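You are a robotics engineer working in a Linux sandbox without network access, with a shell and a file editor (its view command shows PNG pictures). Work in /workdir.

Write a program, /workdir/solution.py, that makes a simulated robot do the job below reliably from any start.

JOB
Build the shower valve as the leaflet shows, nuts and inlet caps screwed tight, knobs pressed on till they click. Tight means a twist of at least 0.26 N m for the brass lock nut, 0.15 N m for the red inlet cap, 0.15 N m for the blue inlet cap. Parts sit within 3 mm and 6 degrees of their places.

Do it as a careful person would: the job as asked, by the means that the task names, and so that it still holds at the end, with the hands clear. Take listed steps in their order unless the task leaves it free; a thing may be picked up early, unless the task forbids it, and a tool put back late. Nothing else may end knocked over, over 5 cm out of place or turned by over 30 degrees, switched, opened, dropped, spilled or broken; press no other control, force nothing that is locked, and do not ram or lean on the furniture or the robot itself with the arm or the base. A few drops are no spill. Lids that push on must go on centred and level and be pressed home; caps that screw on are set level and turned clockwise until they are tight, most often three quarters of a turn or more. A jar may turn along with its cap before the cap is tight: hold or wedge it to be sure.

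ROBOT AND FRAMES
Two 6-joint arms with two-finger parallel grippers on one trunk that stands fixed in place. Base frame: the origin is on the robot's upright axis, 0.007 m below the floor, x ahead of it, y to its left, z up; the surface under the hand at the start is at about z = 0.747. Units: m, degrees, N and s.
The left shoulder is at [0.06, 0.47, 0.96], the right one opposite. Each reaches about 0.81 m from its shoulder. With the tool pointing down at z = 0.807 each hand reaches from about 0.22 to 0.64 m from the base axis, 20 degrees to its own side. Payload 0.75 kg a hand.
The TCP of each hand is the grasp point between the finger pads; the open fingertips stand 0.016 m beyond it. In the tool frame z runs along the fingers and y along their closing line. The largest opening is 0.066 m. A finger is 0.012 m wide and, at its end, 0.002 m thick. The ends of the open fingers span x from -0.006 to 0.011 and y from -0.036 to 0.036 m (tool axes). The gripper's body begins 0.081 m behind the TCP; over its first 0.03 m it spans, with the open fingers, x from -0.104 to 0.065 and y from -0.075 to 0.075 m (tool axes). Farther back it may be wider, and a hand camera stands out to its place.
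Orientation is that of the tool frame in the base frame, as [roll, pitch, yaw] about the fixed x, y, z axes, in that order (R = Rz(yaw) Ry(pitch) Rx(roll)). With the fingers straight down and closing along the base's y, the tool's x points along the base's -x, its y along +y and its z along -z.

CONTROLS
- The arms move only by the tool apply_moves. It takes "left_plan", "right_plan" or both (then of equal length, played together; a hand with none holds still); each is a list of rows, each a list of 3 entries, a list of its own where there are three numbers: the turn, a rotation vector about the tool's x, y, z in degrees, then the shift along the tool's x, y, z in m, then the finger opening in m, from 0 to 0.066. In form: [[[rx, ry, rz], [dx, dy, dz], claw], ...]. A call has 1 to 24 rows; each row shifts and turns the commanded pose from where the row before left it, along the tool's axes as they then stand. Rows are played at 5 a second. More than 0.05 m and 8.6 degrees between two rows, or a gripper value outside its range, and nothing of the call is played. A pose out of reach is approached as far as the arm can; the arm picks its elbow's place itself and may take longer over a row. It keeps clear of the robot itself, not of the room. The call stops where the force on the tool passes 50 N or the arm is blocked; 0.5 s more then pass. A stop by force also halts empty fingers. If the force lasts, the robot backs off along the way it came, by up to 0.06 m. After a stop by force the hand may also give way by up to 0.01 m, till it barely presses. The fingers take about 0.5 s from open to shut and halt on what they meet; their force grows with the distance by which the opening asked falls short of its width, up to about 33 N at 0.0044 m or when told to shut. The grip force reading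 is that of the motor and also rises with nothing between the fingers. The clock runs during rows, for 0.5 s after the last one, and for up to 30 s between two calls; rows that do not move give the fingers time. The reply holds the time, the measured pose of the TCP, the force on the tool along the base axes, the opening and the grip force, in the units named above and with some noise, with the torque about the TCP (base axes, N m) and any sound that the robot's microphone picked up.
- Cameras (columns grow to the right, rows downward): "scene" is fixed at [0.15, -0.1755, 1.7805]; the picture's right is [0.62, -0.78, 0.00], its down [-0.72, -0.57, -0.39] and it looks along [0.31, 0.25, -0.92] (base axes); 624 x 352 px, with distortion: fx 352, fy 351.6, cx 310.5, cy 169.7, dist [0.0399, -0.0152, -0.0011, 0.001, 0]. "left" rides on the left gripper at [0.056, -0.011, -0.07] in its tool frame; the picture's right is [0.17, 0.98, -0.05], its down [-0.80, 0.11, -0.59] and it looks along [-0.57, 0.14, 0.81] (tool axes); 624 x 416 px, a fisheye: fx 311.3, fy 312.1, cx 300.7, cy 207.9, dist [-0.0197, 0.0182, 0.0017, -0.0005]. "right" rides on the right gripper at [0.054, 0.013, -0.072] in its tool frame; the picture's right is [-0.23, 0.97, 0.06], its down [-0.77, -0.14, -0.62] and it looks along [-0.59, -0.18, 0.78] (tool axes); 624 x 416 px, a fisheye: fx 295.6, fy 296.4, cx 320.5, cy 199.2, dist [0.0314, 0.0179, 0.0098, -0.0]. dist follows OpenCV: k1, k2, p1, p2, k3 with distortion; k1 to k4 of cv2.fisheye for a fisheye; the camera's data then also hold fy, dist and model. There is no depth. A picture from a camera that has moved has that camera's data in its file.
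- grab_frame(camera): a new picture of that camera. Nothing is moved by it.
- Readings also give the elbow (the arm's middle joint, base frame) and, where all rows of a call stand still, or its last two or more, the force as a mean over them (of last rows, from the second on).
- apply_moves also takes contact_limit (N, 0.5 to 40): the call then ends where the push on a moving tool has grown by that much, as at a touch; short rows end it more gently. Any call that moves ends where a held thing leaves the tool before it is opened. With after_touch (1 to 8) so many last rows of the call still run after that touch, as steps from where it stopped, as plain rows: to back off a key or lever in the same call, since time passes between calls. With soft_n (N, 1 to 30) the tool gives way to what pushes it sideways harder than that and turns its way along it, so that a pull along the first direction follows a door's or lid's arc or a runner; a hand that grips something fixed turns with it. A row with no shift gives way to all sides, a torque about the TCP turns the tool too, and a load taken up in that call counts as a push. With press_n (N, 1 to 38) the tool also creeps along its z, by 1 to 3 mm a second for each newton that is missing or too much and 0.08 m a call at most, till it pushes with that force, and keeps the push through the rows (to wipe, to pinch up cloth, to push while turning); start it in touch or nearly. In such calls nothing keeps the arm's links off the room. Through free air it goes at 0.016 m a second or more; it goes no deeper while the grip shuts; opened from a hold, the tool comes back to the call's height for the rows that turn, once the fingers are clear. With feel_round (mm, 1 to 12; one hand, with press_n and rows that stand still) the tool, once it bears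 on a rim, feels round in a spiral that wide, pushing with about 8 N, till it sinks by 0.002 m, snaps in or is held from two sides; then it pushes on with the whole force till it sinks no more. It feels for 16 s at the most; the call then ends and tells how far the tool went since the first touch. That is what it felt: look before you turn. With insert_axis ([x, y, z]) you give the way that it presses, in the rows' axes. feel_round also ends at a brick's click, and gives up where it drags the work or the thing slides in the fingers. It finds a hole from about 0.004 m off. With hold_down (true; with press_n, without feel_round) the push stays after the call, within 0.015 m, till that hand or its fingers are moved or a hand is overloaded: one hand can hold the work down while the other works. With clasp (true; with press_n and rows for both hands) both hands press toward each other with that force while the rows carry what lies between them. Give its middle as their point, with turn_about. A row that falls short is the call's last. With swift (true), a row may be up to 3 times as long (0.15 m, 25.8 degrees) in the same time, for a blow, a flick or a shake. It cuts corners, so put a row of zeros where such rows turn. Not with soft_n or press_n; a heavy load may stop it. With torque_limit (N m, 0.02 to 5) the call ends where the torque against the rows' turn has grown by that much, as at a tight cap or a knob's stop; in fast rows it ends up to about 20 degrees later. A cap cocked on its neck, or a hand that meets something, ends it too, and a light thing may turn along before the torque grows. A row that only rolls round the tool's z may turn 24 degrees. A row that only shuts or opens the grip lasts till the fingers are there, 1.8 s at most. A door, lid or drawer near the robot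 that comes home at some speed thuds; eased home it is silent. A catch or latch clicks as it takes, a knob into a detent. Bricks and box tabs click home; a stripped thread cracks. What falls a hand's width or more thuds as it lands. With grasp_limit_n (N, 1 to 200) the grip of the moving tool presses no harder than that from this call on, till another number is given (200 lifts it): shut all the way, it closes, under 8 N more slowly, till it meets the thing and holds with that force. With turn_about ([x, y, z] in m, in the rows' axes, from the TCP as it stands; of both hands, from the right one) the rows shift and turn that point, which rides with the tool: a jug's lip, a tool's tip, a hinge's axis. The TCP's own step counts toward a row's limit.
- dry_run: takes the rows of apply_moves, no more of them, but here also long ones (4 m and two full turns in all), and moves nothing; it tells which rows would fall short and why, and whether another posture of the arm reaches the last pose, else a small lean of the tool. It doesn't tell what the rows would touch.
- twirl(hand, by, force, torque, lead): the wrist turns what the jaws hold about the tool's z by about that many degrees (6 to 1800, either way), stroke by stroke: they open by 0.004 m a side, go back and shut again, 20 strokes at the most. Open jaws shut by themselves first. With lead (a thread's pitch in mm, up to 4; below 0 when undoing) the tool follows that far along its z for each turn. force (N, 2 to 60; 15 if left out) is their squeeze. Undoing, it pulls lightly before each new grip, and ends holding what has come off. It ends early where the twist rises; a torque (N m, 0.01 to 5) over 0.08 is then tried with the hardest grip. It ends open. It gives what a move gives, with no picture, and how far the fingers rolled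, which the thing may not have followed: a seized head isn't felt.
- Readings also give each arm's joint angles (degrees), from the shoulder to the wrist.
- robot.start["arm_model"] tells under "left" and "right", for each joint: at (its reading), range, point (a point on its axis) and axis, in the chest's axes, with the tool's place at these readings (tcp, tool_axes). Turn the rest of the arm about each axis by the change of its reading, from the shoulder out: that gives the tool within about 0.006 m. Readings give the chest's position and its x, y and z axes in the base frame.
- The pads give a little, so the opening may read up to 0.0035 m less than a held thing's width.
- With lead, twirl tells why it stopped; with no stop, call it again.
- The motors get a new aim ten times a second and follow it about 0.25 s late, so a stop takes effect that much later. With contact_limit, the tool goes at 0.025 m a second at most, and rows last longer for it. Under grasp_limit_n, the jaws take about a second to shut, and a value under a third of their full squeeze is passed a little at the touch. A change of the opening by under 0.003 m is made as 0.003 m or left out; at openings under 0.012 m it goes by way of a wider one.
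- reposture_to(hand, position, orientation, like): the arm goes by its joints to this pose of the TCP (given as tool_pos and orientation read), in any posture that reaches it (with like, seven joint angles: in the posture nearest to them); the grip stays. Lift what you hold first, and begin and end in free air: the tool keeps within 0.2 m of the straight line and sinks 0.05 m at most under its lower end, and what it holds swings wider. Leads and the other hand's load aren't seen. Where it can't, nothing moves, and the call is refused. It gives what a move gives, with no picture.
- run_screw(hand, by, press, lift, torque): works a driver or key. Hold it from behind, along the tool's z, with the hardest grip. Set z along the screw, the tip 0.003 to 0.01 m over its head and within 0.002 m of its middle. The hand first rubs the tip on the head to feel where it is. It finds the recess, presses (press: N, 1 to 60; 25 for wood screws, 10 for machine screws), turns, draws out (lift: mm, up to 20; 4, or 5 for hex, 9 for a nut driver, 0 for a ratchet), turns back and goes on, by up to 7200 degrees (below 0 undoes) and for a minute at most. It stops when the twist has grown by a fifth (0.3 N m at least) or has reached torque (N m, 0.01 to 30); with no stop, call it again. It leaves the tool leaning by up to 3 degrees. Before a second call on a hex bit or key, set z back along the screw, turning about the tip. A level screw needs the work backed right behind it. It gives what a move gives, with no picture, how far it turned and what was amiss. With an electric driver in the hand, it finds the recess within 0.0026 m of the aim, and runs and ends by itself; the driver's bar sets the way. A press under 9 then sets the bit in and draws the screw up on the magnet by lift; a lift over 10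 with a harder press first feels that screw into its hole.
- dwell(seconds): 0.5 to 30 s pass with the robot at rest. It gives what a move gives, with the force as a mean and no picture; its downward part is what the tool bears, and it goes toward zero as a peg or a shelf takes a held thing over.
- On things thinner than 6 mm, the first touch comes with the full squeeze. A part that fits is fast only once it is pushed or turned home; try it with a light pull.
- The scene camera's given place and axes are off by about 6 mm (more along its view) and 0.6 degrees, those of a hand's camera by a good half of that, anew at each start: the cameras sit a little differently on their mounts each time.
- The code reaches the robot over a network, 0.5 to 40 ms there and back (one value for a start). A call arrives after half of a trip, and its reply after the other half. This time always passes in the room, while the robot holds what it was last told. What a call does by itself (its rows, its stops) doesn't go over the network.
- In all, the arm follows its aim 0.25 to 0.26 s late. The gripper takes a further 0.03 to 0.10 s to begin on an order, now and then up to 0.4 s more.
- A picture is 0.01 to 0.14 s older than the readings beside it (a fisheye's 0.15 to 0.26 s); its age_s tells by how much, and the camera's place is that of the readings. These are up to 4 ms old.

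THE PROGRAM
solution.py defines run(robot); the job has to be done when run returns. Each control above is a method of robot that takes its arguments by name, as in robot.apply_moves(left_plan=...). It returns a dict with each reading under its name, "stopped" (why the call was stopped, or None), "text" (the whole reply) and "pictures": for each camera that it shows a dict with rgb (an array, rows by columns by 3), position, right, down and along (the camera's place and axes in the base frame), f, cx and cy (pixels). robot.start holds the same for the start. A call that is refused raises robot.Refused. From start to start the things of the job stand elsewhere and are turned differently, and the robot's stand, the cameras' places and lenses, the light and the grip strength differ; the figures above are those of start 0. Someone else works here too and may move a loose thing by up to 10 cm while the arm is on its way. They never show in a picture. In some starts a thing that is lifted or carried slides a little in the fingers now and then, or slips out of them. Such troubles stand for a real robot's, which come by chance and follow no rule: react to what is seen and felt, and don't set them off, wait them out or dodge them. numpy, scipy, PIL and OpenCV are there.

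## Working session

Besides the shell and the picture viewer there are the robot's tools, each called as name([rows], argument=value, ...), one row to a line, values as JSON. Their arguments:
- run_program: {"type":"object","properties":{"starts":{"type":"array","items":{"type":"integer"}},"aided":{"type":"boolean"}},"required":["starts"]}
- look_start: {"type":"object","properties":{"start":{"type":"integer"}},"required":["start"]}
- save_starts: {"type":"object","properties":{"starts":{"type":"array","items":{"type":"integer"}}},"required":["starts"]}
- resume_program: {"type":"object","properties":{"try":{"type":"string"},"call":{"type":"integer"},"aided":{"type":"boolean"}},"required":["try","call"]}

Start 0 reads:
time: 0.0
left_tool_pos: [0.336, 0.249, 1.0957]
left_orientation: [179.7, -0.5, 179.9]
left_wrist_force: [0.0, 0.6, 0.1]
left_moment: [0.04, 0.01, -0.04]
left_width: 0.0659
left_grip_force: 0.1
left_joint angles: [38.6, -0.4, 0.0, 83.7, 0.1, 97.3, 38.5]
left_elbow: [0.105, 0.4339, 1.2599]
right_tool_pos: [0.351, -0.0412, 0.9681]
right_orientation: [-179.3, -0.5, -179.9]
right_wrist_force: [-0.4, -0.5, -0.3]
right_moment: [0.01, -0.02, 0.02]
right_width: 0.0659
right_grip_force: 0.0
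right_joint angles: [55.9, 35.2, 0.0, 55.3, 0.1, 90.4, 55.7]
right_elbow: [0.184, -0.2872, 1.171]
chest position: [-0.0, -0.0, 0.96]
chest axes: [[1.0, -0.0003, 0.0], [0.0003, 1.0, 0.0], [0.0, 0.0, 1.0]]
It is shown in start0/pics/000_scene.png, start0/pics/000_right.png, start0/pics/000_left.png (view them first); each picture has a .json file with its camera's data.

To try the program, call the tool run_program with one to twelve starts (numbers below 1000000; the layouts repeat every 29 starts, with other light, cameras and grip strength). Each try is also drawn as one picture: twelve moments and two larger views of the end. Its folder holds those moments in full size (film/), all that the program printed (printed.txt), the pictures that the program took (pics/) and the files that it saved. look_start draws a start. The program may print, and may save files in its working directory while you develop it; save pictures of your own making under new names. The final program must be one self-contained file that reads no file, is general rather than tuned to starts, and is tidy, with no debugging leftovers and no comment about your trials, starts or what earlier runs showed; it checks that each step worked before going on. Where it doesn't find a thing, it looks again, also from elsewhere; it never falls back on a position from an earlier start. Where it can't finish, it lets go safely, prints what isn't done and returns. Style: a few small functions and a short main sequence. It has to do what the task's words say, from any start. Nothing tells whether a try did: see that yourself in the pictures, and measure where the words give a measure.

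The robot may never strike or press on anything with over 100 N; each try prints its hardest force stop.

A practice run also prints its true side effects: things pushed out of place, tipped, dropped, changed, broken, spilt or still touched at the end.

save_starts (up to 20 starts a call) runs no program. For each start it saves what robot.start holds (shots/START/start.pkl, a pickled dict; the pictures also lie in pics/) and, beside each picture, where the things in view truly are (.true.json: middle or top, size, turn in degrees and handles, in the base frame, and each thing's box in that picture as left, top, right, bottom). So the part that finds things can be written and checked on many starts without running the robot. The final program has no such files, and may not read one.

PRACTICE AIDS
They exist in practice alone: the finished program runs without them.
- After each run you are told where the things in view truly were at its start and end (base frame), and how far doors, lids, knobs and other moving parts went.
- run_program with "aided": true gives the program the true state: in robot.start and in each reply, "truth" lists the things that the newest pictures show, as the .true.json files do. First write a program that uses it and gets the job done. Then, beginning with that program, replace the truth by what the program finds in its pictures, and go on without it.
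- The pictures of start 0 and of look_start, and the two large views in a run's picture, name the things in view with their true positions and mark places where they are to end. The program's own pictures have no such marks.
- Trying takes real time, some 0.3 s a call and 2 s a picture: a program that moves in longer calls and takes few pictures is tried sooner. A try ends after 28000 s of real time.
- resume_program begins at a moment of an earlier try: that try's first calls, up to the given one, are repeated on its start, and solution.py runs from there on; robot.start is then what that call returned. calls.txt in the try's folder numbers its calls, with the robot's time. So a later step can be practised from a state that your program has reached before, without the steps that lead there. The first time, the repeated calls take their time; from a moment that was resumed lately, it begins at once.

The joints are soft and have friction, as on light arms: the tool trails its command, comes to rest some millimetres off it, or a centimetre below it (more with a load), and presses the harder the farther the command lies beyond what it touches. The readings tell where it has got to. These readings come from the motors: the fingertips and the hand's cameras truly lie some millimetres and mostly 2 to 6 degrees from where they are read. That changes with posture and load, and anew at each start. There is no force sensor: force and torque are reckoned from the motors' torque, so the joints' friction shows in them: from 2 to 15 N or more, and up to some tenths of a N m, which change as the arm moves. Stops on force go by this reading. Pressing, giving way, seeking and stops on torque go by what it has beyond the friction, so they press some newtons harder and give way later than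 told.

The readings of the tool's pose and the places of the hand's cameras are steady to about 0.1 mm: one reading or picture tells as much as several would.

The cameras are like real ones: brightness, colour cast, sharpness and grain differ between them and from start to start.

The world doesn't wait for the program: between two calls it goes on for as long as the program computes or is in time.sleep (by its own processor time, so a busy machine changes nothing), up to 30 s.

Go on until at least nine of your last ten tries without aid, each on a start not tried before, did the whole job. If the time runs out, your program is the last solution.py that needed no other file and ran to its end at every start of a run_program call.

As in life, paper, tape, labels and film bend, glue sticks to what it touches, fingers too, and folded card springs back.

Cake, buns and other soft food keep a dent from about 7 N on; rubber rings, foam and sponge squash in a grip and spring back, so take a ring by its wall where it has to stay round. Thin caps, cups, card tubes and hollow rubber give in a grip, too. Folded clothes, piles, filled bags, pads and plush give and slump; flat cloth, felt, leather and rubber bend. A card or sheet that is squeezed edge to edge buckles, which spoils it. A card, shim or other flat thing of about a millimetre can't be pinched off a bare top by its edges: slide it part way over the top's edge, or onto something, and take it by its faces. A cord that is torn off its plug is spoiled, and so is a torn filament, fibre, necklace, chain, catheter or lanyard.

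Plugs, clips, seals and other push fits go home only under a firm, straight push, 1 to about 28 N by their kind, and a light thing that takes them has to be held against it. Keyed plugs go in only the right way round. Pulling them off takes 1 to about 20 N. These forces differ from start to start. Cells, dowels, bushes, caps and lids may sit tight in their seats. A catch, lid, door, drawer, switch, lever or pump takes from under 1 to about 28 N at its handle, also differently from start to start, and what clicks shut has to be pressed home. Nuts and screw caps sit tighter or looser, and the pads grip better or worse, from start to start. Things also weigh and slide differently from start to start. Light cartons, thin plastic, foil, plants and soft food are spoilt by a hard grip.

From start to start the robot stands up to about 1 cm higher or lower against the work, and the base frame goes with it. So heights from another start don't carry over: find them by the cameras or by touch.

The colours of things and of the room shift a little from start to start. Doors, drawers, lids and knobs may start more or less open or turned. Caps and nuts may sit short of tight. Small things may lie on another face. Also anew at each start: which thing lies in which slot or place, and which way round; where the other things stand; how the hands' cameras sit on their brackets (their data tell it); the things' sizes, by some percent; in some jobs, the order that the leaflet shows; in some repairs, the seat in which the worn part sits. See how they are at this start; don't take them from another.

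```bash
cd /workdir && ls -laR . | head -50 && cat start0/pics/*.json
```

```text
.:
total 16
drwxr-xr-x  4 agent agent 4096 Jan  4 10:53 .
drwxr-xr-x 22 root  root  4096 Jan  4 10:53 ..
drwxr-xr-x  2 agent agent 4096 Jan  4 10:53 pics
drwxr-xr-x  3 agent agent 4096 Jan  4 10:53 start0

./pics:
total 8
drwxr-xr-x 2 agent agent 4096 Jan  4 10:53 .
drwxr-xr-x 4 agent agent 4096 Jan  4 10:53 ..

./start0:
total 12
drwxr-xr-x 3 agent agent 4096 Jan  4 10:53 .
drwxr-xr-x 4 agent agent 4096 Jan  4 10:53 ..
drwxr-xr-x 2 agent agent 4096 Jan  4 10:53 pics

./start0/pics:
total 1208
drwxr-xr-x 2 agent agent   4096 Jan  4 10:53 .
drwxr-xr-x 3 agent agent   4096 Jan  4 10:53 ..
-rw-r--r-- 1 agent agent    273 Jan  1  1970 000_left.json
-rw-r--r-- 1 agent agent 454070 Jan  1  1970 000_left.png
-rw-r--r-- 1 agent agent    273 Jan  1  1970 000_right.json
-rw-r--r-- 1 agent agent 391012 Jan  1  1970 000_right.png
-rw-r--r-- 1 agent agent    275 Jan  1  1970 000_scene.json
-rw-r--r-- 1 agent agent 364575 Jan  1  1970 000_scene.png
{"position": [0.2798, 0.2377, 1.168], "right": [-0.169, 0.9839, 0.0575], "down": [0.8075, 0.1048, 0.5804], "along": [0.5651, 0.1445, -0.8123], "f": 311.3, "cx": 300.7, "cy": 207.9, "fy": 312.1, "dist": [-0.0197, 0.0182, 0.0017, -0.0005], "model": "fisheye", "age_s": 0.187}{"position": [0.2961, -0.0262, 1.0409], "right": [0.2248, 0.9718, -0.0708], "down": [0.7779, -0.1353, 0.6135], "along": [0.5867, -0.193, -0.7864], "f": 295.6, "cx": 320.5, "cy": 199.2, "fy": 296.4, "dist": [0.0314, 0.0179, 0.0098, -0.0], "model": "fisheye", "age_s": 0.179}{"position": [0.15, -0.1755, 1.7805], "right": [0.6239, -0.7815, 0.0], "down": [-0.7186, -0.5736, -0.3933], "along": [0.3073, 0.2453, -0.9194], "f": 352.0, "cx": 310.5, "cy": 169.7, "fy": 351.6, "dist": [0.0399, -0.0152, -0.0011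, 0.001, 0], "model": "radial", "age_s": 0.021}
```

View /workdir/start0/pics/000_scene.png

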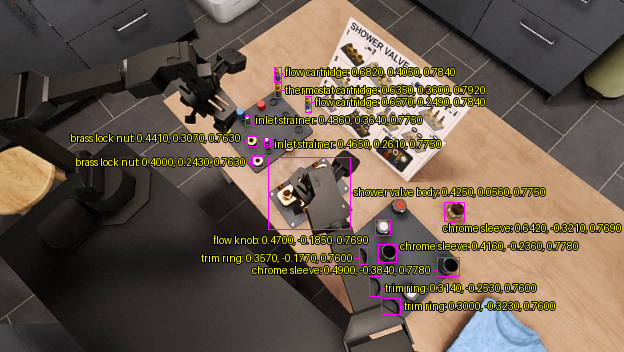

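View /workdir/start0/pics/000_right.png

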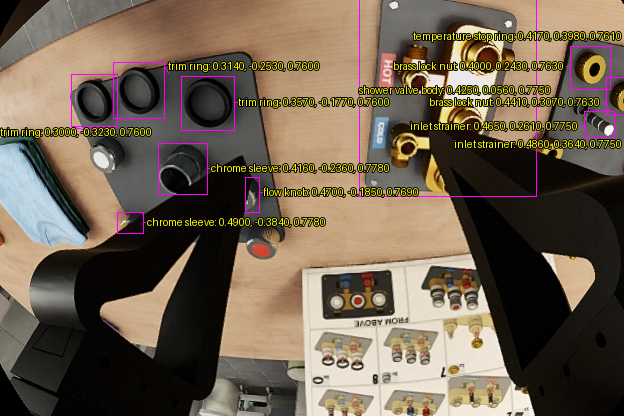

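View /workdir/start0/pics/000_left.png

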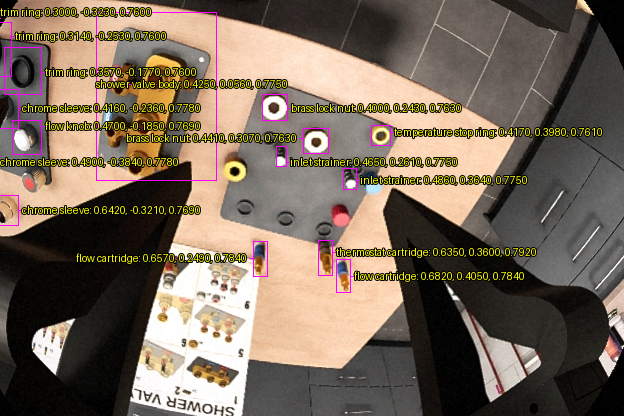

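save_starts(starts=[0,1,2,3,4,5,6,7,8,9,10,11,12,13,14,15,16,17,18,19])

```text
shots/0: start.pkl, pics/000_scene.true.json, pics/000_right.true.json, pics/000_left.true.json
shots/1: start.pkl, pics/000_scene.true.json, pics/000_right.true.json, pics/000_left.true.json
shots/2: start.pkl, pics/000_scene.true.json, pics/000_right.true.json, pics/000_left.true.json
shots/3: start.pkl, pics/000_scene.true.json, pics/000_right.true.json, pics/000_left.true.json
shots/4: start.pkl, pics/000_scene.true.json, pics/000_right.true.json, pics/000_left.true.json
shots/5: start.pkl, pics/000_scene.true.json, pics/000_right.true.json, pics/000_left.true.json
shots/6: start.pkl, pics/000_scene.true.json, pics/000_right.true.json, pics/000_left.true.json
shots/7: start.pkl, pics/000_scene.true.json, pics/000_right.true.json, pics/000_left.true.json
shots/8: start.pkl, pics/000_scene.true.json, pics/000_right.true.json, pics/000_left.true.json
shots/9: start.pkl, pics/000_scene.true.json, pics/000_right.true.json, pics/000_left.true.json
shots/10: start.pkl, pics/000_scene.true.json, pics/000_right.true.json, pics/000_left.true.json
shots/11: start.pkl, pics/000_scene.true.json, pics/000_right.true.json, pics/000_left.true.json
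shots/12: start.pkl, pics/000_scene.true.json, pics/000_right.true.json, pics/000_left.true.json
shots/13: start.pkl, pics/000_scene.true.json, pics/000_right.true.json, pics/000_left.true.json
shots/14: start.pkl, pics/000_scene.true.json, pics/000_right.true.json, pics/000_left.true.json
shots/15: start.pkl, pics/000_scene.true.json, pics/000_right.true.json, pics/000_left.true.json
shots/16: start.pkl, pics/000_scene.true.json, pics/000_right.true.json, pics/000_left.true.json
shots/17: start.pkl, pics/000_scene.true.json, pics/000_right.true.json, pics/000_left.true.json
shots/18: start.pkl, pics/000_scene.true.json, pics/000_right.true.json, pics/000_left.true.json
shots/19: start.pkl, pics/000_scene.true.json, pics/000_right.true.json, pics/000_left.true.json
```

```bash
cd /workdir && nproc && free -g && python3 -c "import sys,numpy,scipy,cv2,PIL;print(sys.version,numpy.__version__,scipy.__version__,cv2.__version__,PIL.__version__)"; pip list 2>/dev/null; which gcc g++ cc
```

```text
2
               total        used        free      shared  buff/cache   available
Mem:               3           0           3           0           0           3
Swap:              0           0           0
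3.13.15 (main, Aug  5 2026, 12:25:43) [GCC 15.3.0] 2.3.5 1.16.1 4.12.0 12.3.0which: no gcc in (/usr/local/sbin:/usr/local/bin:/usr/sbin:/usr/bin:/sbin:/bin)
which: no g++ in (/usr/local/sbin:/usr/local/bin:/usr/sbin:/usr/bin:/sbin:/bin)
which: no cc in (/usr/local/sbin:/usr/local/bin:/usr/sbin:/usr/bin:/sbin:/bin)
```

```bash
cd /workdir && ls -R shots/0; for c in scene right left; do echo $c; python3 -c "
import json,sys
d=json.load(open('shots/0/pics/000_$c.true.json'))
if isinstance(d,list):
  for t in d: print(t)
else: print(json.dumps(d)[:6000])
"; done; python3 -c "
import pickle
d=pickle.load(open('shots/0/start.pkl','rb'))
for k,v in d.items():
    if k=='pictures':
        for c,p in v.items(): print(c,{kk:(vv.shape if hasattr(vv,'shape') else vv) for kk,vv in p.items()})
    else: print(k,':',v)
"
```

```text
shots/0:
pics
start.pkl

shots/0/pics:
000_left.json
000_left.png
000_left.true.json
000_right.json
000_right.png
000_right.true.json
000_scene.json
000_scene.png
000_scene.true.json
scene
{"time_s": 0.0, "things": [{"name": "shower valve body", "centre": [0.425, 0.056, 0.775], "size": [0.219, 0.139, 0.056], "yaw": -16.0, "tilt": 0, "foot_top_z": [0.747, 0.803], "box": [268, 157, 350, 229]}, {"name": "flow cartridge", "centre": [0.682, 0.405, 0.784], "size": [0.02, 0.02, 0.073], "yaw": -157.0, "tilt": 0, "foot_top_z": [0.747, 0.82], "box": [274, 67, 281, 82]}, {"name": "chrome sleeve", "centre": [0.416, -0.236, 0.778], "size": [0.045, 0.045, 0.044], "yaw": 49.0, "tilt": 0, "foot_top_z": [0.756, 0.799], "box": [378, 244, 396, 262]}, {"name": "trim ring", "centre": [0.357, -0.177, 0.76], "size": [0.054, 0.054, 0.009], "yaw": -148.0, "tilt": 0, "foot_top_z": [0.756, 0.765], "box": [359, 247, 367, 264]}, {"name": "thermostat cartridge", "centre": [0.635, 0.36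, 0.792], "size": [0.02, 0.02, 0.073], "yaw": -172.0, "tilt": 0, "foot_top_z": [0.756, 0.828], "box": [275, 81, 281, 97]}, {"name": "chrome sleeve", "centre": [0.642, -0.321, 0.769], "size": [0.045, 0.045, 0.044], "yaw": 0.0, "tilt": 0, "foot_top_z": [0.747, 0.791], "box": [444, 202, 464, 221]}, {"name": "trim ring", "centre": [0.314, -0.253, 0.76], "size": [0.054, 0.054, 0.009], "yaw": -167.0, "tilt": 0, "foot_top_z": [0.756, 0.765], "box": [369, 276, 381, 296]}, {"name": "flow cartridge", "centre": [0.657, 0.249, 0.784], "size": [0.02, 0.02, 0.073], "yaw": -14.0, "tilt": 0, "foot_top_z": [0.747, 0.82], "box": [305, 96, 311, 112]}, {"name": "chrome sleeve", "centre": [0.49, -0.384, 0.778], "size": [0.045, 0.045, 0.044], "yaw": 104.0, "tilt": 0, "foot_top_z": [0.756, 0.799], "box": [437, 257, 459, 276]}, {"name": "trim ring", "centre": [0.3, -0.323, 0.76], "size": [0.054, 0.054, 0.009], "yaw": -73.0, "tilt": 0, "foot_top_z": [0.756, 0.765], "box": [381, 298, 400, 314]}, {"name": "temperature stop ring", "centre": [0.417, 0.398, 0.761], "size": [0.026, 0.026, 0.01], "yaw": -18.0, "tilt": 0, "foot_top_z": [0.756, 0.766]}, {"name": "inlet strainer", "centre": [0.465, 0.261, 0.775], "size": [0.013, 0.013, 0.039], "yaw": 91.0, "tilt": 0, "foot_top_z": [0.756, 0.795], "box": [264, 137, 270, 146]}, {"name": "inlet strainer", "centre": [0.486, 0.364, 0.775], "size": [0.013, 0.013, 0.039], "yaw": 51.0, "tilt": 0, "foot_top_z": [0.756, 0.795], "box": [245, 116, 251, 125]}, {"name": "brass lock nut", "centre": [0.441, 0.307, 0.763], "size": [0.033, 0.033, 0.015], "yaw": 52.0, "tilt": 0, "foot_top_z": [0.756, 0.771], "box": [247, 136, 257, 146]}, {"name": "flow knob", "centre": [0.47, -0.185, 0.769], "size": [0.041, 0.041, 0.026], "yaw": 83.0, "tilt": 0, "foot_top_z": [0.756, 0.782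], "box": [375, 219, 390, 235]}, {"name": "brass lock nut", "centre": [0.4, 0.243, 0.763], "size": [0.033, 0.033, 0.015], "yaw": -112.0, "tilt": 0, "foot_top_z": [0.756, 0.771], "box": [252, 156, 263, 167]}]}
right
{"time_s": 0.0, "things": [{"name": "shower valve body", "centre": [0.425, 0.056, 0.775], "size": [0.219, 0.139, 0.056], "yaw": -16.0, "tilt": 0, "foot_top_z": [0.747, 0.803], "box": [359, -10, 536, 196]}, {"name": "flow cartridge", "centre": [0.682, 0.405, 0.784], "size": [0.02, 0.02, 0.073], "yaw": -157.0, "tilt": 0, "foot_top_z": [0.747, 0.82]}, {"name": "chrome sleeve", "centre": [0.416, -0.236, 0.778], "size": [0.045, 0.045, 0.044], "yaw": 49.0, "tilt": 0, "foot_top_z": [0.756, 0.799], "box": [158, 143, 207, 194]}, {"name": "trim ring", "centre": [0.357, -0.177, 0.76], "size": [0.054, 0.054, 0.009], "yaw": -148.0, "tilt": 0, "foot_top_z": [0.756, 0.765], "box": [181, 76, 234, 130]}, {"name": "thermostat cartridge", "centre": [0.635, 0.36, 0.792], "size": [0.02, 0.02, 0.073], "yaw": -172.0, "tilt": 0, "foot_top_z": [0.756, 0.828]}, {"name": "chrome sleeve", "centre": [0.642, -0.321, 0.769], "size": [0.045, 0.045, 0.044], "yaw": 0.0, "tilt": 0, "foot_top_z": [0.747, 0.791]}, {"name": "trim ring", "centre": [0.314, -0.253, 0.76], "size": [0.054, 0.054, 0.009], "yaw": -167.0, "tilt": 0, "foot_top_z": [0.756, 0.765], "box": [113, 62, 164, 118]}, {"name": "flow cartridge", "centre": [0.657, 0.249, 0.784], "size": [0.02, 0.02, 0.073], "yaw": -14.0, "tilt": 0, "foot_top_z": [0.747, 0.82]}, {"name": "chrome sleeve", "centre": [0.49, -0.384, 0.778], "size": [0.045, 0.045, 0.044], "yaw": 104.0, "tilt": 0, "foot_top_z": [0.756, 0.799], "box": [117, 212, 143, 233]}, {"name": "trim ring", "centre": [0.3, -0.323, 0.76], "size": [0.054, 0.054, 0.009], "yaw": -73.0, "tilt":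 0, "foot_top_z": [0.756, 0.765], "box": [71, 74, 117, 126]}, {"name": "temperature stop ring", "centre": [0.417, 0.398, 0.761], "size": [0.026, 0.026, 0.01], "yaw": -18.0, "tilt": 0, "foot_top_z": [0.756, 0.766], "box": [660, 58, 676, 85]}, {"name": "inlet strainer", "centre": [0.465, 0.261, 0.775], "size": [0.013, 0.013, 0.039], "yaw": 91.0, "tilt": 0, "foot_top_z": [0.756, 0.795], "box": [584, 111, 614, 137]}, {"name": "inlet strainer", "centre": [0.486, 0.364, 0.775], "size": [0.013, 0.013, 0.039], "yaw": 51.0, "tilt": 0, "foot_top_z": [0.756, 0.795], "box": [637, 117, 666, 140]}, {"name": "brass lock nut", "centre": [0.441, 0.307, 0.763], "size": [0.033, 0.033, 0.015], "yaw": 52.0, "tilt": 0, "foot_top_z": [0.756, 0.771], "box": [606, 77, 641, 115]}, {"name": "flow knob", "centre": [0.47, -0.185, 0.769], "size": [0.041, 0.041, 0.026], "yaw": 83.0, "tilt": 0, "foot_top_z": [0.756, 0.782], "box": [245, 177, 259, 212]}, {"name": "brass lock nut", "centre": [0.4, 0.243, 0.763], "size": [0.033, 0.033, 0.015], "yaw": -112.0, "tilt": 0, "foot_top_z": [0.756, 0.771], "box": [570, 46, 610, 89]}]}
left
{"time_s": 0.0, "things": [{"name": "shower valve body", "centre": [0.425, 0.056, 0.775], "size": [0.219, 0.139, 0.056], "yaw": -16.0, "tilt": 0, "foot_top_z": [0.747, 0.803], "box": [96, 12, 216, 180]}, {"name": "flow cartridge", "centre": [0.682, 0.405, 0.784], "size": [0.02, 0.02, 0.073], "yaw": -157.0, "tilt": 0, "foot_top_z": [0.747, 0.82], "box": [336, 259, 350, 292]}, {"name": "chrome sleeve", "centre": [0.416, -0.236, 0.778], "size": [0.045, 0.045, 0.044], "yaw": 49.0, "tilt": 0, "foot_top_z": [0.756, 0.799], "box": [-18, 89, 18, 128]}, {"name": "trim ring", "centre": [0.357, -0.177, 0.76], "size": [0.054, 0.054, 0.009], "yaw": -148.0, "tilt": 0, "foot_top_z": [0.756, 0.765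], "box": [4, 47, 41, 94]}, {"name": "thermostat cartridge", "centre": [0.635, 0.36, 0.792], "size": [0.02, 0.02, 0.073], "yaw": -172.0, "tilt": 0, "foot_top_z": [0.756, 0.828], "box": [318, 240, 332, 275]}, {"name": "chrome sleeve", "centre": [0.642, -0.321, 0.769], "size": [0.045, 0.045, 0.044], "yaw": 0.0, "tilt": 0, "foot_top_z": [0.747, 0.791], "box": [-7, 195, 18, 225]}, {"name": "trim ring", "centre": [0.314, -0.253, 0.76], "size": [0.054, 0.054, 0.009], "yaw": -167.0, "tilt": 0, "foot_top_z": [0.756, 0.765], "box": [-28, 22, 11, 76]}, {"name": "flow cartridge", "centre": [0.657, 0.249, 0.784], "size": [0.02, 0.02, 0.073], "yaw": -14.0, "tilt": 0, "foot_top_z": [0.747, 0.82], "box": [253, 241, 267, 276]}, {"name": "chrome sleeve", "centre": [0.49, -0.384, 0.778], "size": [0.045, 0.045, 0.044], "yaw": 104.0, "tilt": 0, "foot_top_z": [0.756, 0.799], "box": [-37, 129, -24, 150]}, {"name": "trim ring", "centre": [0.3, -0.323, 0.76], "size": [0.054, 0.054, 0.009], "yaw": -73.0, "tilt": 0, "foot_top_z": [0.756, 0.765], "box": [-36, 27, -16, 65]}, {"name": "temperature stop ring", "centre": [0.417, 0.398, 0.761], "size": [0.026, 0.026, 0.01], "yaw": -18.0, "tilt": 0, "foot_top_z": [0.756, 0.766], "box": [371, 125, 390, 145]}, {"name": "inlet strainer", "centre": [0.465, 0.261, 0.775], "size": [0.013, 0.013, 0.039], "yaw": 91.0, "tilt": 0, "foot_top_z": [0.756, 0.795], "box": [276, 146, 286, 166]}, {"name": "inlet strainer", "centre": [0.486, 0.364, 0.775], "size": [0.013, 0.013, 0.039], "yaw": 51.0, "tilt": 0, "foot_top_z": [0.756, 0.795], "box": [343, 168, 356, 189]}, {"name": "brass lock nut", "centre": [0.441, 0.307, 0.763], "size": [0.033, 0.033, 0.015], "yaw": 52.0, "tilt": 0, "foot_top_z": [0.756, 0.771], "box": [303, 128, 328, 153]}, {"name": "flow knob", "centre":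 [0.47, -0.185, 0.769], "size": [0.041, 0.041, 0.026], "yaw": 83.0, "tilt": 0, "foot_top_z": [0.756, 0.782], "box": [12, 120, 41, 154]}, {"name": "brass lock nut", "centre": [0.4, 0.243, 0.763], "size": [0.033, 0.033, 0.015], "yaw": -112.0, "tilt": 0, "foot_top_z": [0.756, 0.771], "box": [262, 94, 287, 120]}]}
stopped : None
text : time: 0.0
left_tool_pos: [0.336, 0.249, 1.0957]
left_orientation: [179.7, -0.5, 179.9]
left_wrist_force: [0.0, 0.6, 0.1]
left_moment: [0.04, 0.01, -0.04]
left_width: 0.0659
left_grip_force: 0.1
left_joint angles: [38.6, -0.4, 0.0, 83.7, 0.1, 97.3, 38.5]
left_elbow: [0.105, 0.4339, 1.2599]
right_tool_pos: [0.351, -0.0412, 0.9681]
right_orientation: [-179.3, -0.5, -179.9]
right_wrist_force: [-0.4, -0.5, -0.3]
right_moment: [0.01, -0.02, 0.02]
right_width: 0.0659
right_grip_force: 0.0
right_joint angles: [55.9, 35.2, 0.0, 55.3, 0.1, 90.4, 55.7]
right_elbow: [0.184, -0.2872, 1.171]
chest position: [-0.0, -0.0, 0.96]
chest axes: [[1.0, -0.0003, 0.0], [0.0003, 1.0, 0.0], [0.0, 0.0, 1.0]]
time : 0.0
left_tool_pos : [0.336, 0.249, 1.0957]
left_orientation : [179.7, -0.5, 179.9]
left_wrist_force : [0.0, 0.6, 0.1]
left_moment : [0.04, 0.01, -0.04]
left_width : 0.0659
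left_grip_force : 0.1
left_joint angles : [38.6, -0.4, 0.0, 83.7, 0.1, 97.3, 38.5]
left_elbow : [0.105, 0.4339, 1.2599]
right_tool_pos : [0.351, -0.0412, 0.9681]
right_orientation : [-179.3, -0.5, -179.9]
right_wrist_force : [-0.4, -0.5, -0.3]
right_moment : [0.01, -0.02, 0.02]
right_width : 0.0659
right_grip_force : 0.0
right_joint angles : [55.9, 35.2, 0.0, 55.3, 0.1, 90.4, 55.7]
right_elbow : [0.184, -0.2872, 1.171]
chest position : [-0.0, -0.0, 0.96]
chest axes : [[1.0, -0.0003, 0.0], [0.0003, 1.0, 0.0], [0.0, 0.0, 1.0]]
scene {'position': (3,), 'right': (3,), 'down': (3,), 'along': (3,), 'f': 352.0, 'cx': 310.5, 'cy': 169.7, 'fy': 351.6, 'dist': (5,), 'model': 'radial', 'age_s': 0.021, 'rgb': (352, 624, 3)}
right {'position': (3,), 'right': (3,), 'down': (3,), 'along': (3,), 'f': 295.6, 'cx': 320.5, 'cy': 199.2, 'fy': 296.4, 'dist': (4,), 'model': 'fisheye', 'age_s': 0.179, 'rgb': (416, 624, 3)}
left {'position': (3,), 'right': (3,), 'down': (3,), 'along': (3,), 'f': 311.3, 'cx': 300.7, 'cy': 207.9, 'fy': 312.1, 'dist': (4,), 'model': 'fisheye', 'age_s': 0.187, 'rgb': (416, 624, 3)}
arm_model : {'left': {'at': [38.62, -0.36, 0.0, 83.67, 0.1, 97.3, 38.51], 'range': [[-175.0, 175.0], [-104.0, 70.0], [0.0, 0.0], [2.0, 178.0], [-175.0, 175.0], [-105.0, 126.0], [-175.0, 175.0]], 'point': [[0.06, 0.47, -0.048], [0.06, 0.47, 0.0], [0.06, 0.47, 0.0], [0.1051, 0.434, 0.3004], [0.2602, 0.31, 0.3237], [0.3378, 0.248, 0.3353], [0.3369, 0.2486, 0.2306]], 'axis': [[0.0, 0.0, -1.0], [0.6242, 0.7813, 0.0], [0.0, 0.0, 0.0], [0.6242, 0.7813, 0.0], [-0.776, 0.6199, -0.1165], [0.6243, 0.7812, -0.0018], [0.0095, -0.0053, 0.9999]], 'slides': [False, False, False, False, False, False, False], 'tcp': [0.336, 0.2491, 0.1356], 'tool_axes': [[-1.0, 0.0014, 0.0087], [0.0014, 1.0, 0.0053], [-0.0087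, 0.0053, -0.9999]]}, 'right': {'at': [55.85, 35.24, 0.0, 55.29, 0.07, 90.42, 55.7], 'range': [[-175.0, 175.0], [-104.0, 70.0], [0.0, 0.0], [2.0, 178.0], [-175.0, 175.0], [-105.0, 126.0], [-175.0, 175.0]], 'point': [[0.06, -0.47, -0.0481], [0.06, -0.47, 0.0], [0.06, -0.47, 0.0], [0.1845, -0.2865, 0.2107], [0.2967, -0.121, 0.2088], [0.3529, -0.0382, 0.2079], [0.3518, -0.0396, 0.1032]], 'axis': [[0.0, 0.0, 1.0], [-0.8276, 0.5614, 0.0], [0.0, 0.0, 0.0], [-0.8276, 0.5614, 0.0], [0.5613, 0.8275, -0.0092], [-0.8276, 0.5614, 0.0012], [-0.0104, -0.0131, -0.9999]], 'slides': [False, False, False, False, False, False, False], 'tcp': [0.3509, -0.0409, 0.0082], 'tool_axes': [[-1.0, -0.0018, 0.0096], [-0.0019, 0.9999, -0.0131], [-0.0096, -0.0131, -0.9999]]}}
```

```bash
cd /workdir && mkdir -p tmp && python3 -c "
from PIL import Image
for c in ['scene','left','right']:
    im=Image.open(f'shots/0/pics/000_{c}.png'); im.resize((im.width*3,im.height*3),Image.LANCZOS).save(f'tmp/s0_{c}.png')
"
```

```text
(no output)
```

View /workdir/tmp/s0_scene.png

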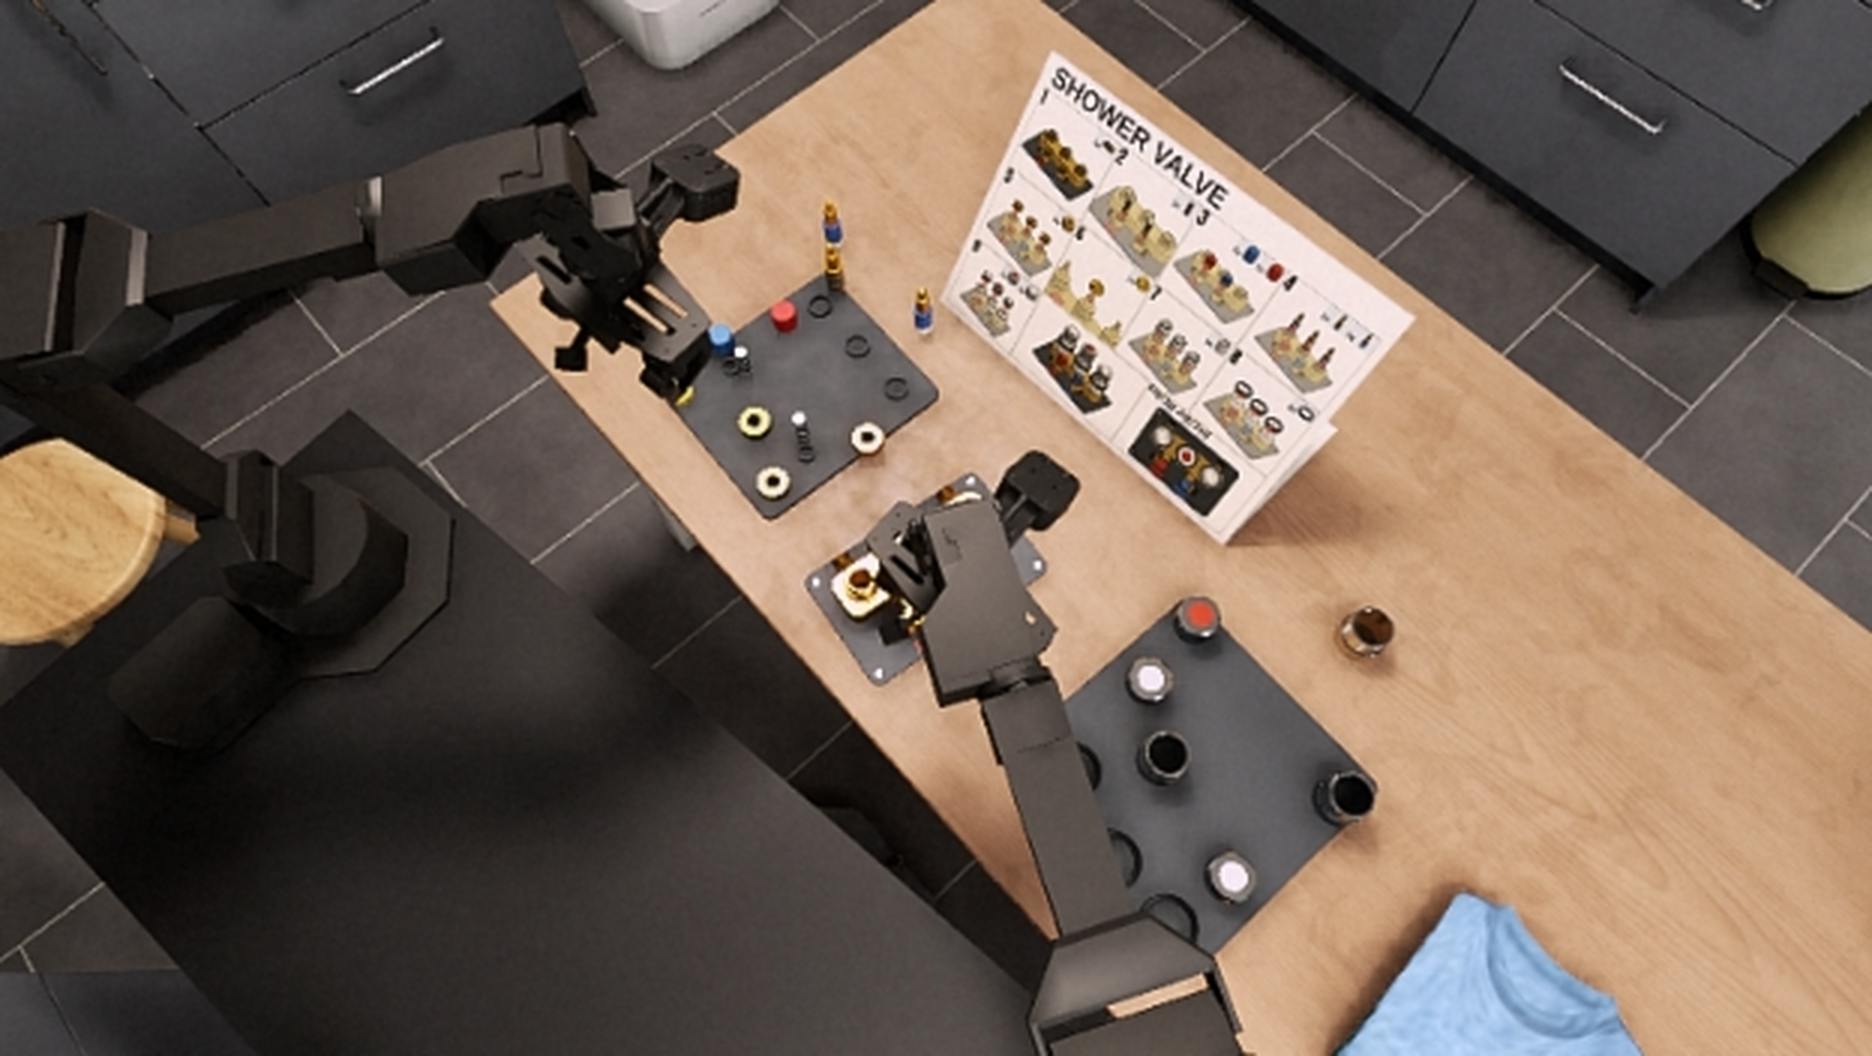

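View /workdir/tmp/s0_right.png

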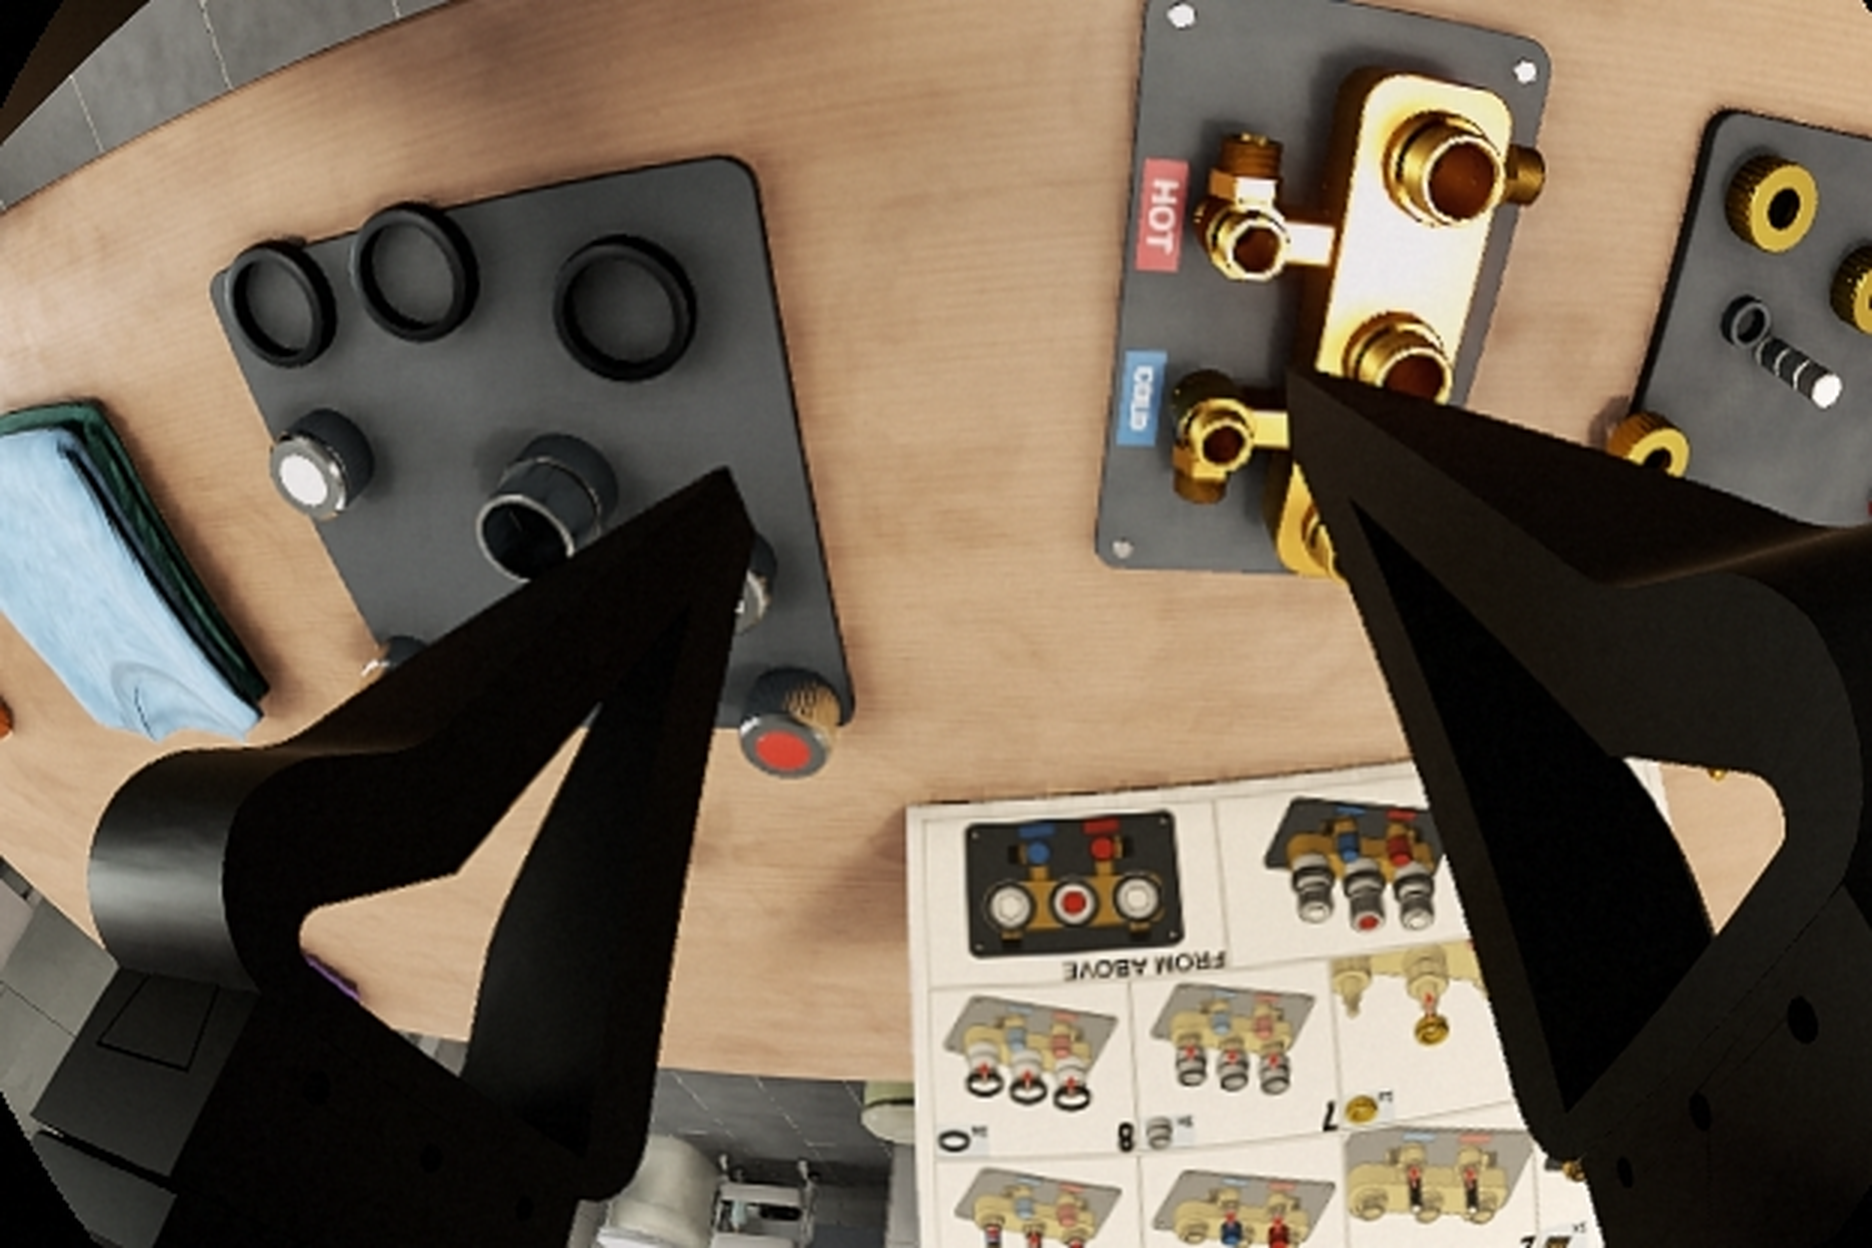

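View /workdir/tmp/s0_left.png

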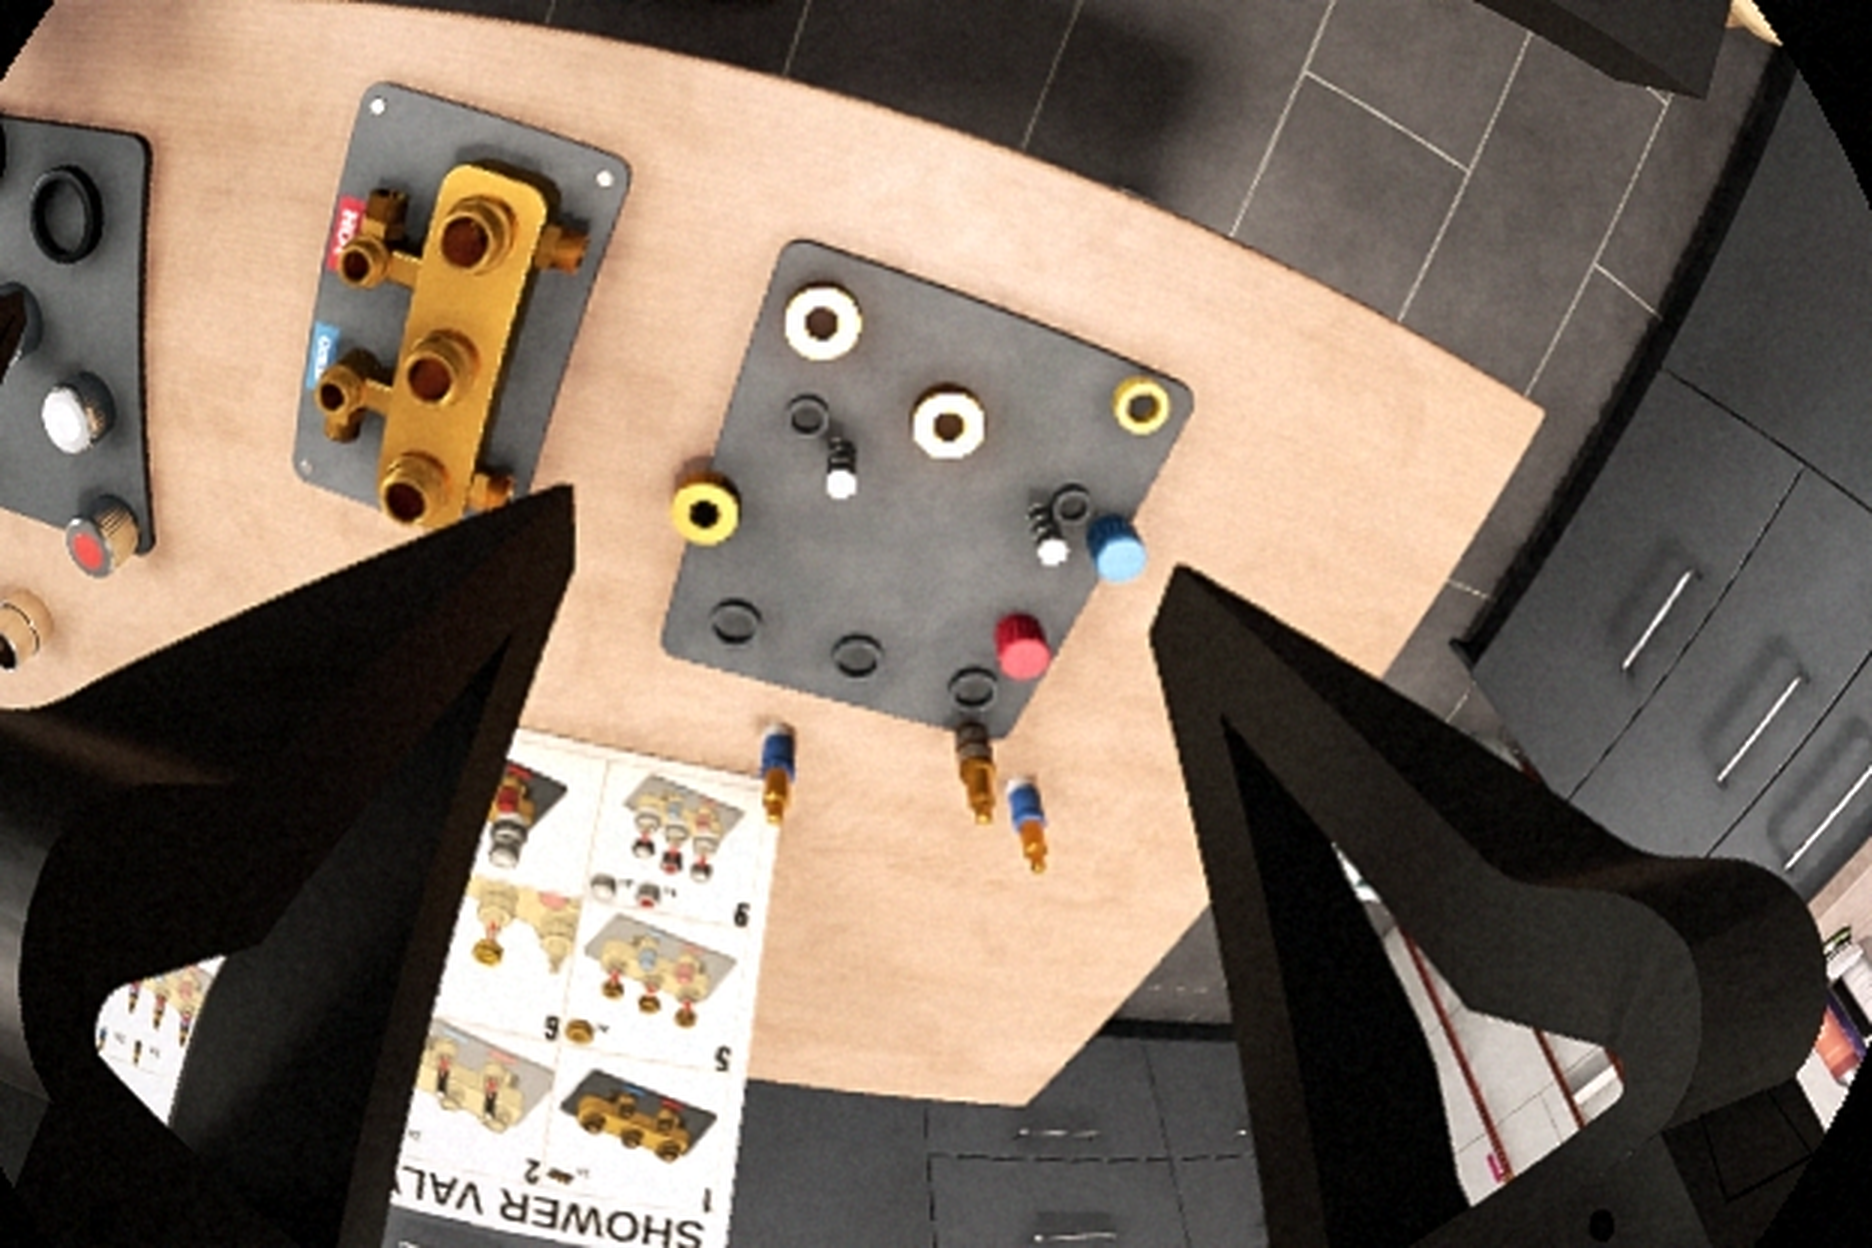

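save_starts(starts=[20,21,22,23,24,25,26,27,28,29,30,31,32,33,34,35,36,37,38,39])

```text
shots/20: start.pkl, pics/000_scene.true.json, pics/000_right.true.json, pics/000_left.true.json
shots/21: start.pkl, pics/000_scene.true.json, pics/000_right.true.json, pics/000_left.true.json
shots/22: start.pkl, pics/000_scene.true.json, pics/000_right.true.json, pics/000_left.true.json
shots/23: start.pkl, pics/000_scene.true.json, pics/000_right.true.json, pics/000_left.true.json
shots/24: start.pkl, pics/000_scene.true.json, pics/000_right.true.json, pics/000_left.true.json
shots/25: start.pkl, pics/000_scene.true.json, pics/000_right.true.json, pics/000_left.true.json
shots/26: start.pkl, pics/000_scene.true.json, pics/000_right.true.json, pics/000_left.true.json
shots/27: start.pkl, pics/000_scene.true.json, pics/000_right.true.json, pics/000_left.true.json
shots/28: start.pkl, pics/000_scene.true.json, pics/000_right.true.json, pics/000_left.true.json
shots/29: start.pkl, pics/000_scene.true.json, pics/000_right.true.json, pics/000_left.true.json
shots/30: start.pkl, pics/000_scene.true.json, pics/000_right.true.json, pics/000_left.true.json
shots/31: start.pkl, pics/000_scene.true.json, pics/000_right.true.json, pics/000_left.true.json
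shots/32: start.pkl, pics/000_scene.true.json, pics/000_right.true.json, pics/000_left.true.json
shots/33: start.pkl, pics/000_scene.true.json, pics/000_right.true.json, pics/000_left.true.json
shots/34: start.pkl, pics/000_scene.true.json, pics/000_right.true.json, pics/000_left.true.json
shots/35: start.pkl, pics/000_scene.true.json, pics/000_right.true.json, pics/000_left.true.json
shots/36: start.pkl, pics/000_scene.true.json, pics/000_right.true.json, pics/000_left.true.json
shots/37: start.pkl, pics/000_scene.true.json, pics/000_right.true.json, pics/000_left.true.json
shots/38: start.pkl, pics/000_scene.true.json, pics/000_right.true.json, pics/000_left.true.json
shots/39: start.pkl, pics/000_scene.true.json, pics/000_right.true.json, pics/000_left.true.json
```

```bash
cd /workdir && python3 -c "
from PIL import Image, ImageDraw
for k in range(2):
    W=Image.new('RGB',(624*3,352*3))
    for i in range(9):
        s=1+k*9+i
        im=Image.open(f'shots/{s}/pics/000_scene.png').convert('RGB'); ImageDraw.Draw(im).text((5,5),str(s),fill='yellow')
        W.paste(im,(624*(i%3),352*(i//3)))
    W.save(f'tmp/scenes{k}.png')
"
```

```text
(no output)
```

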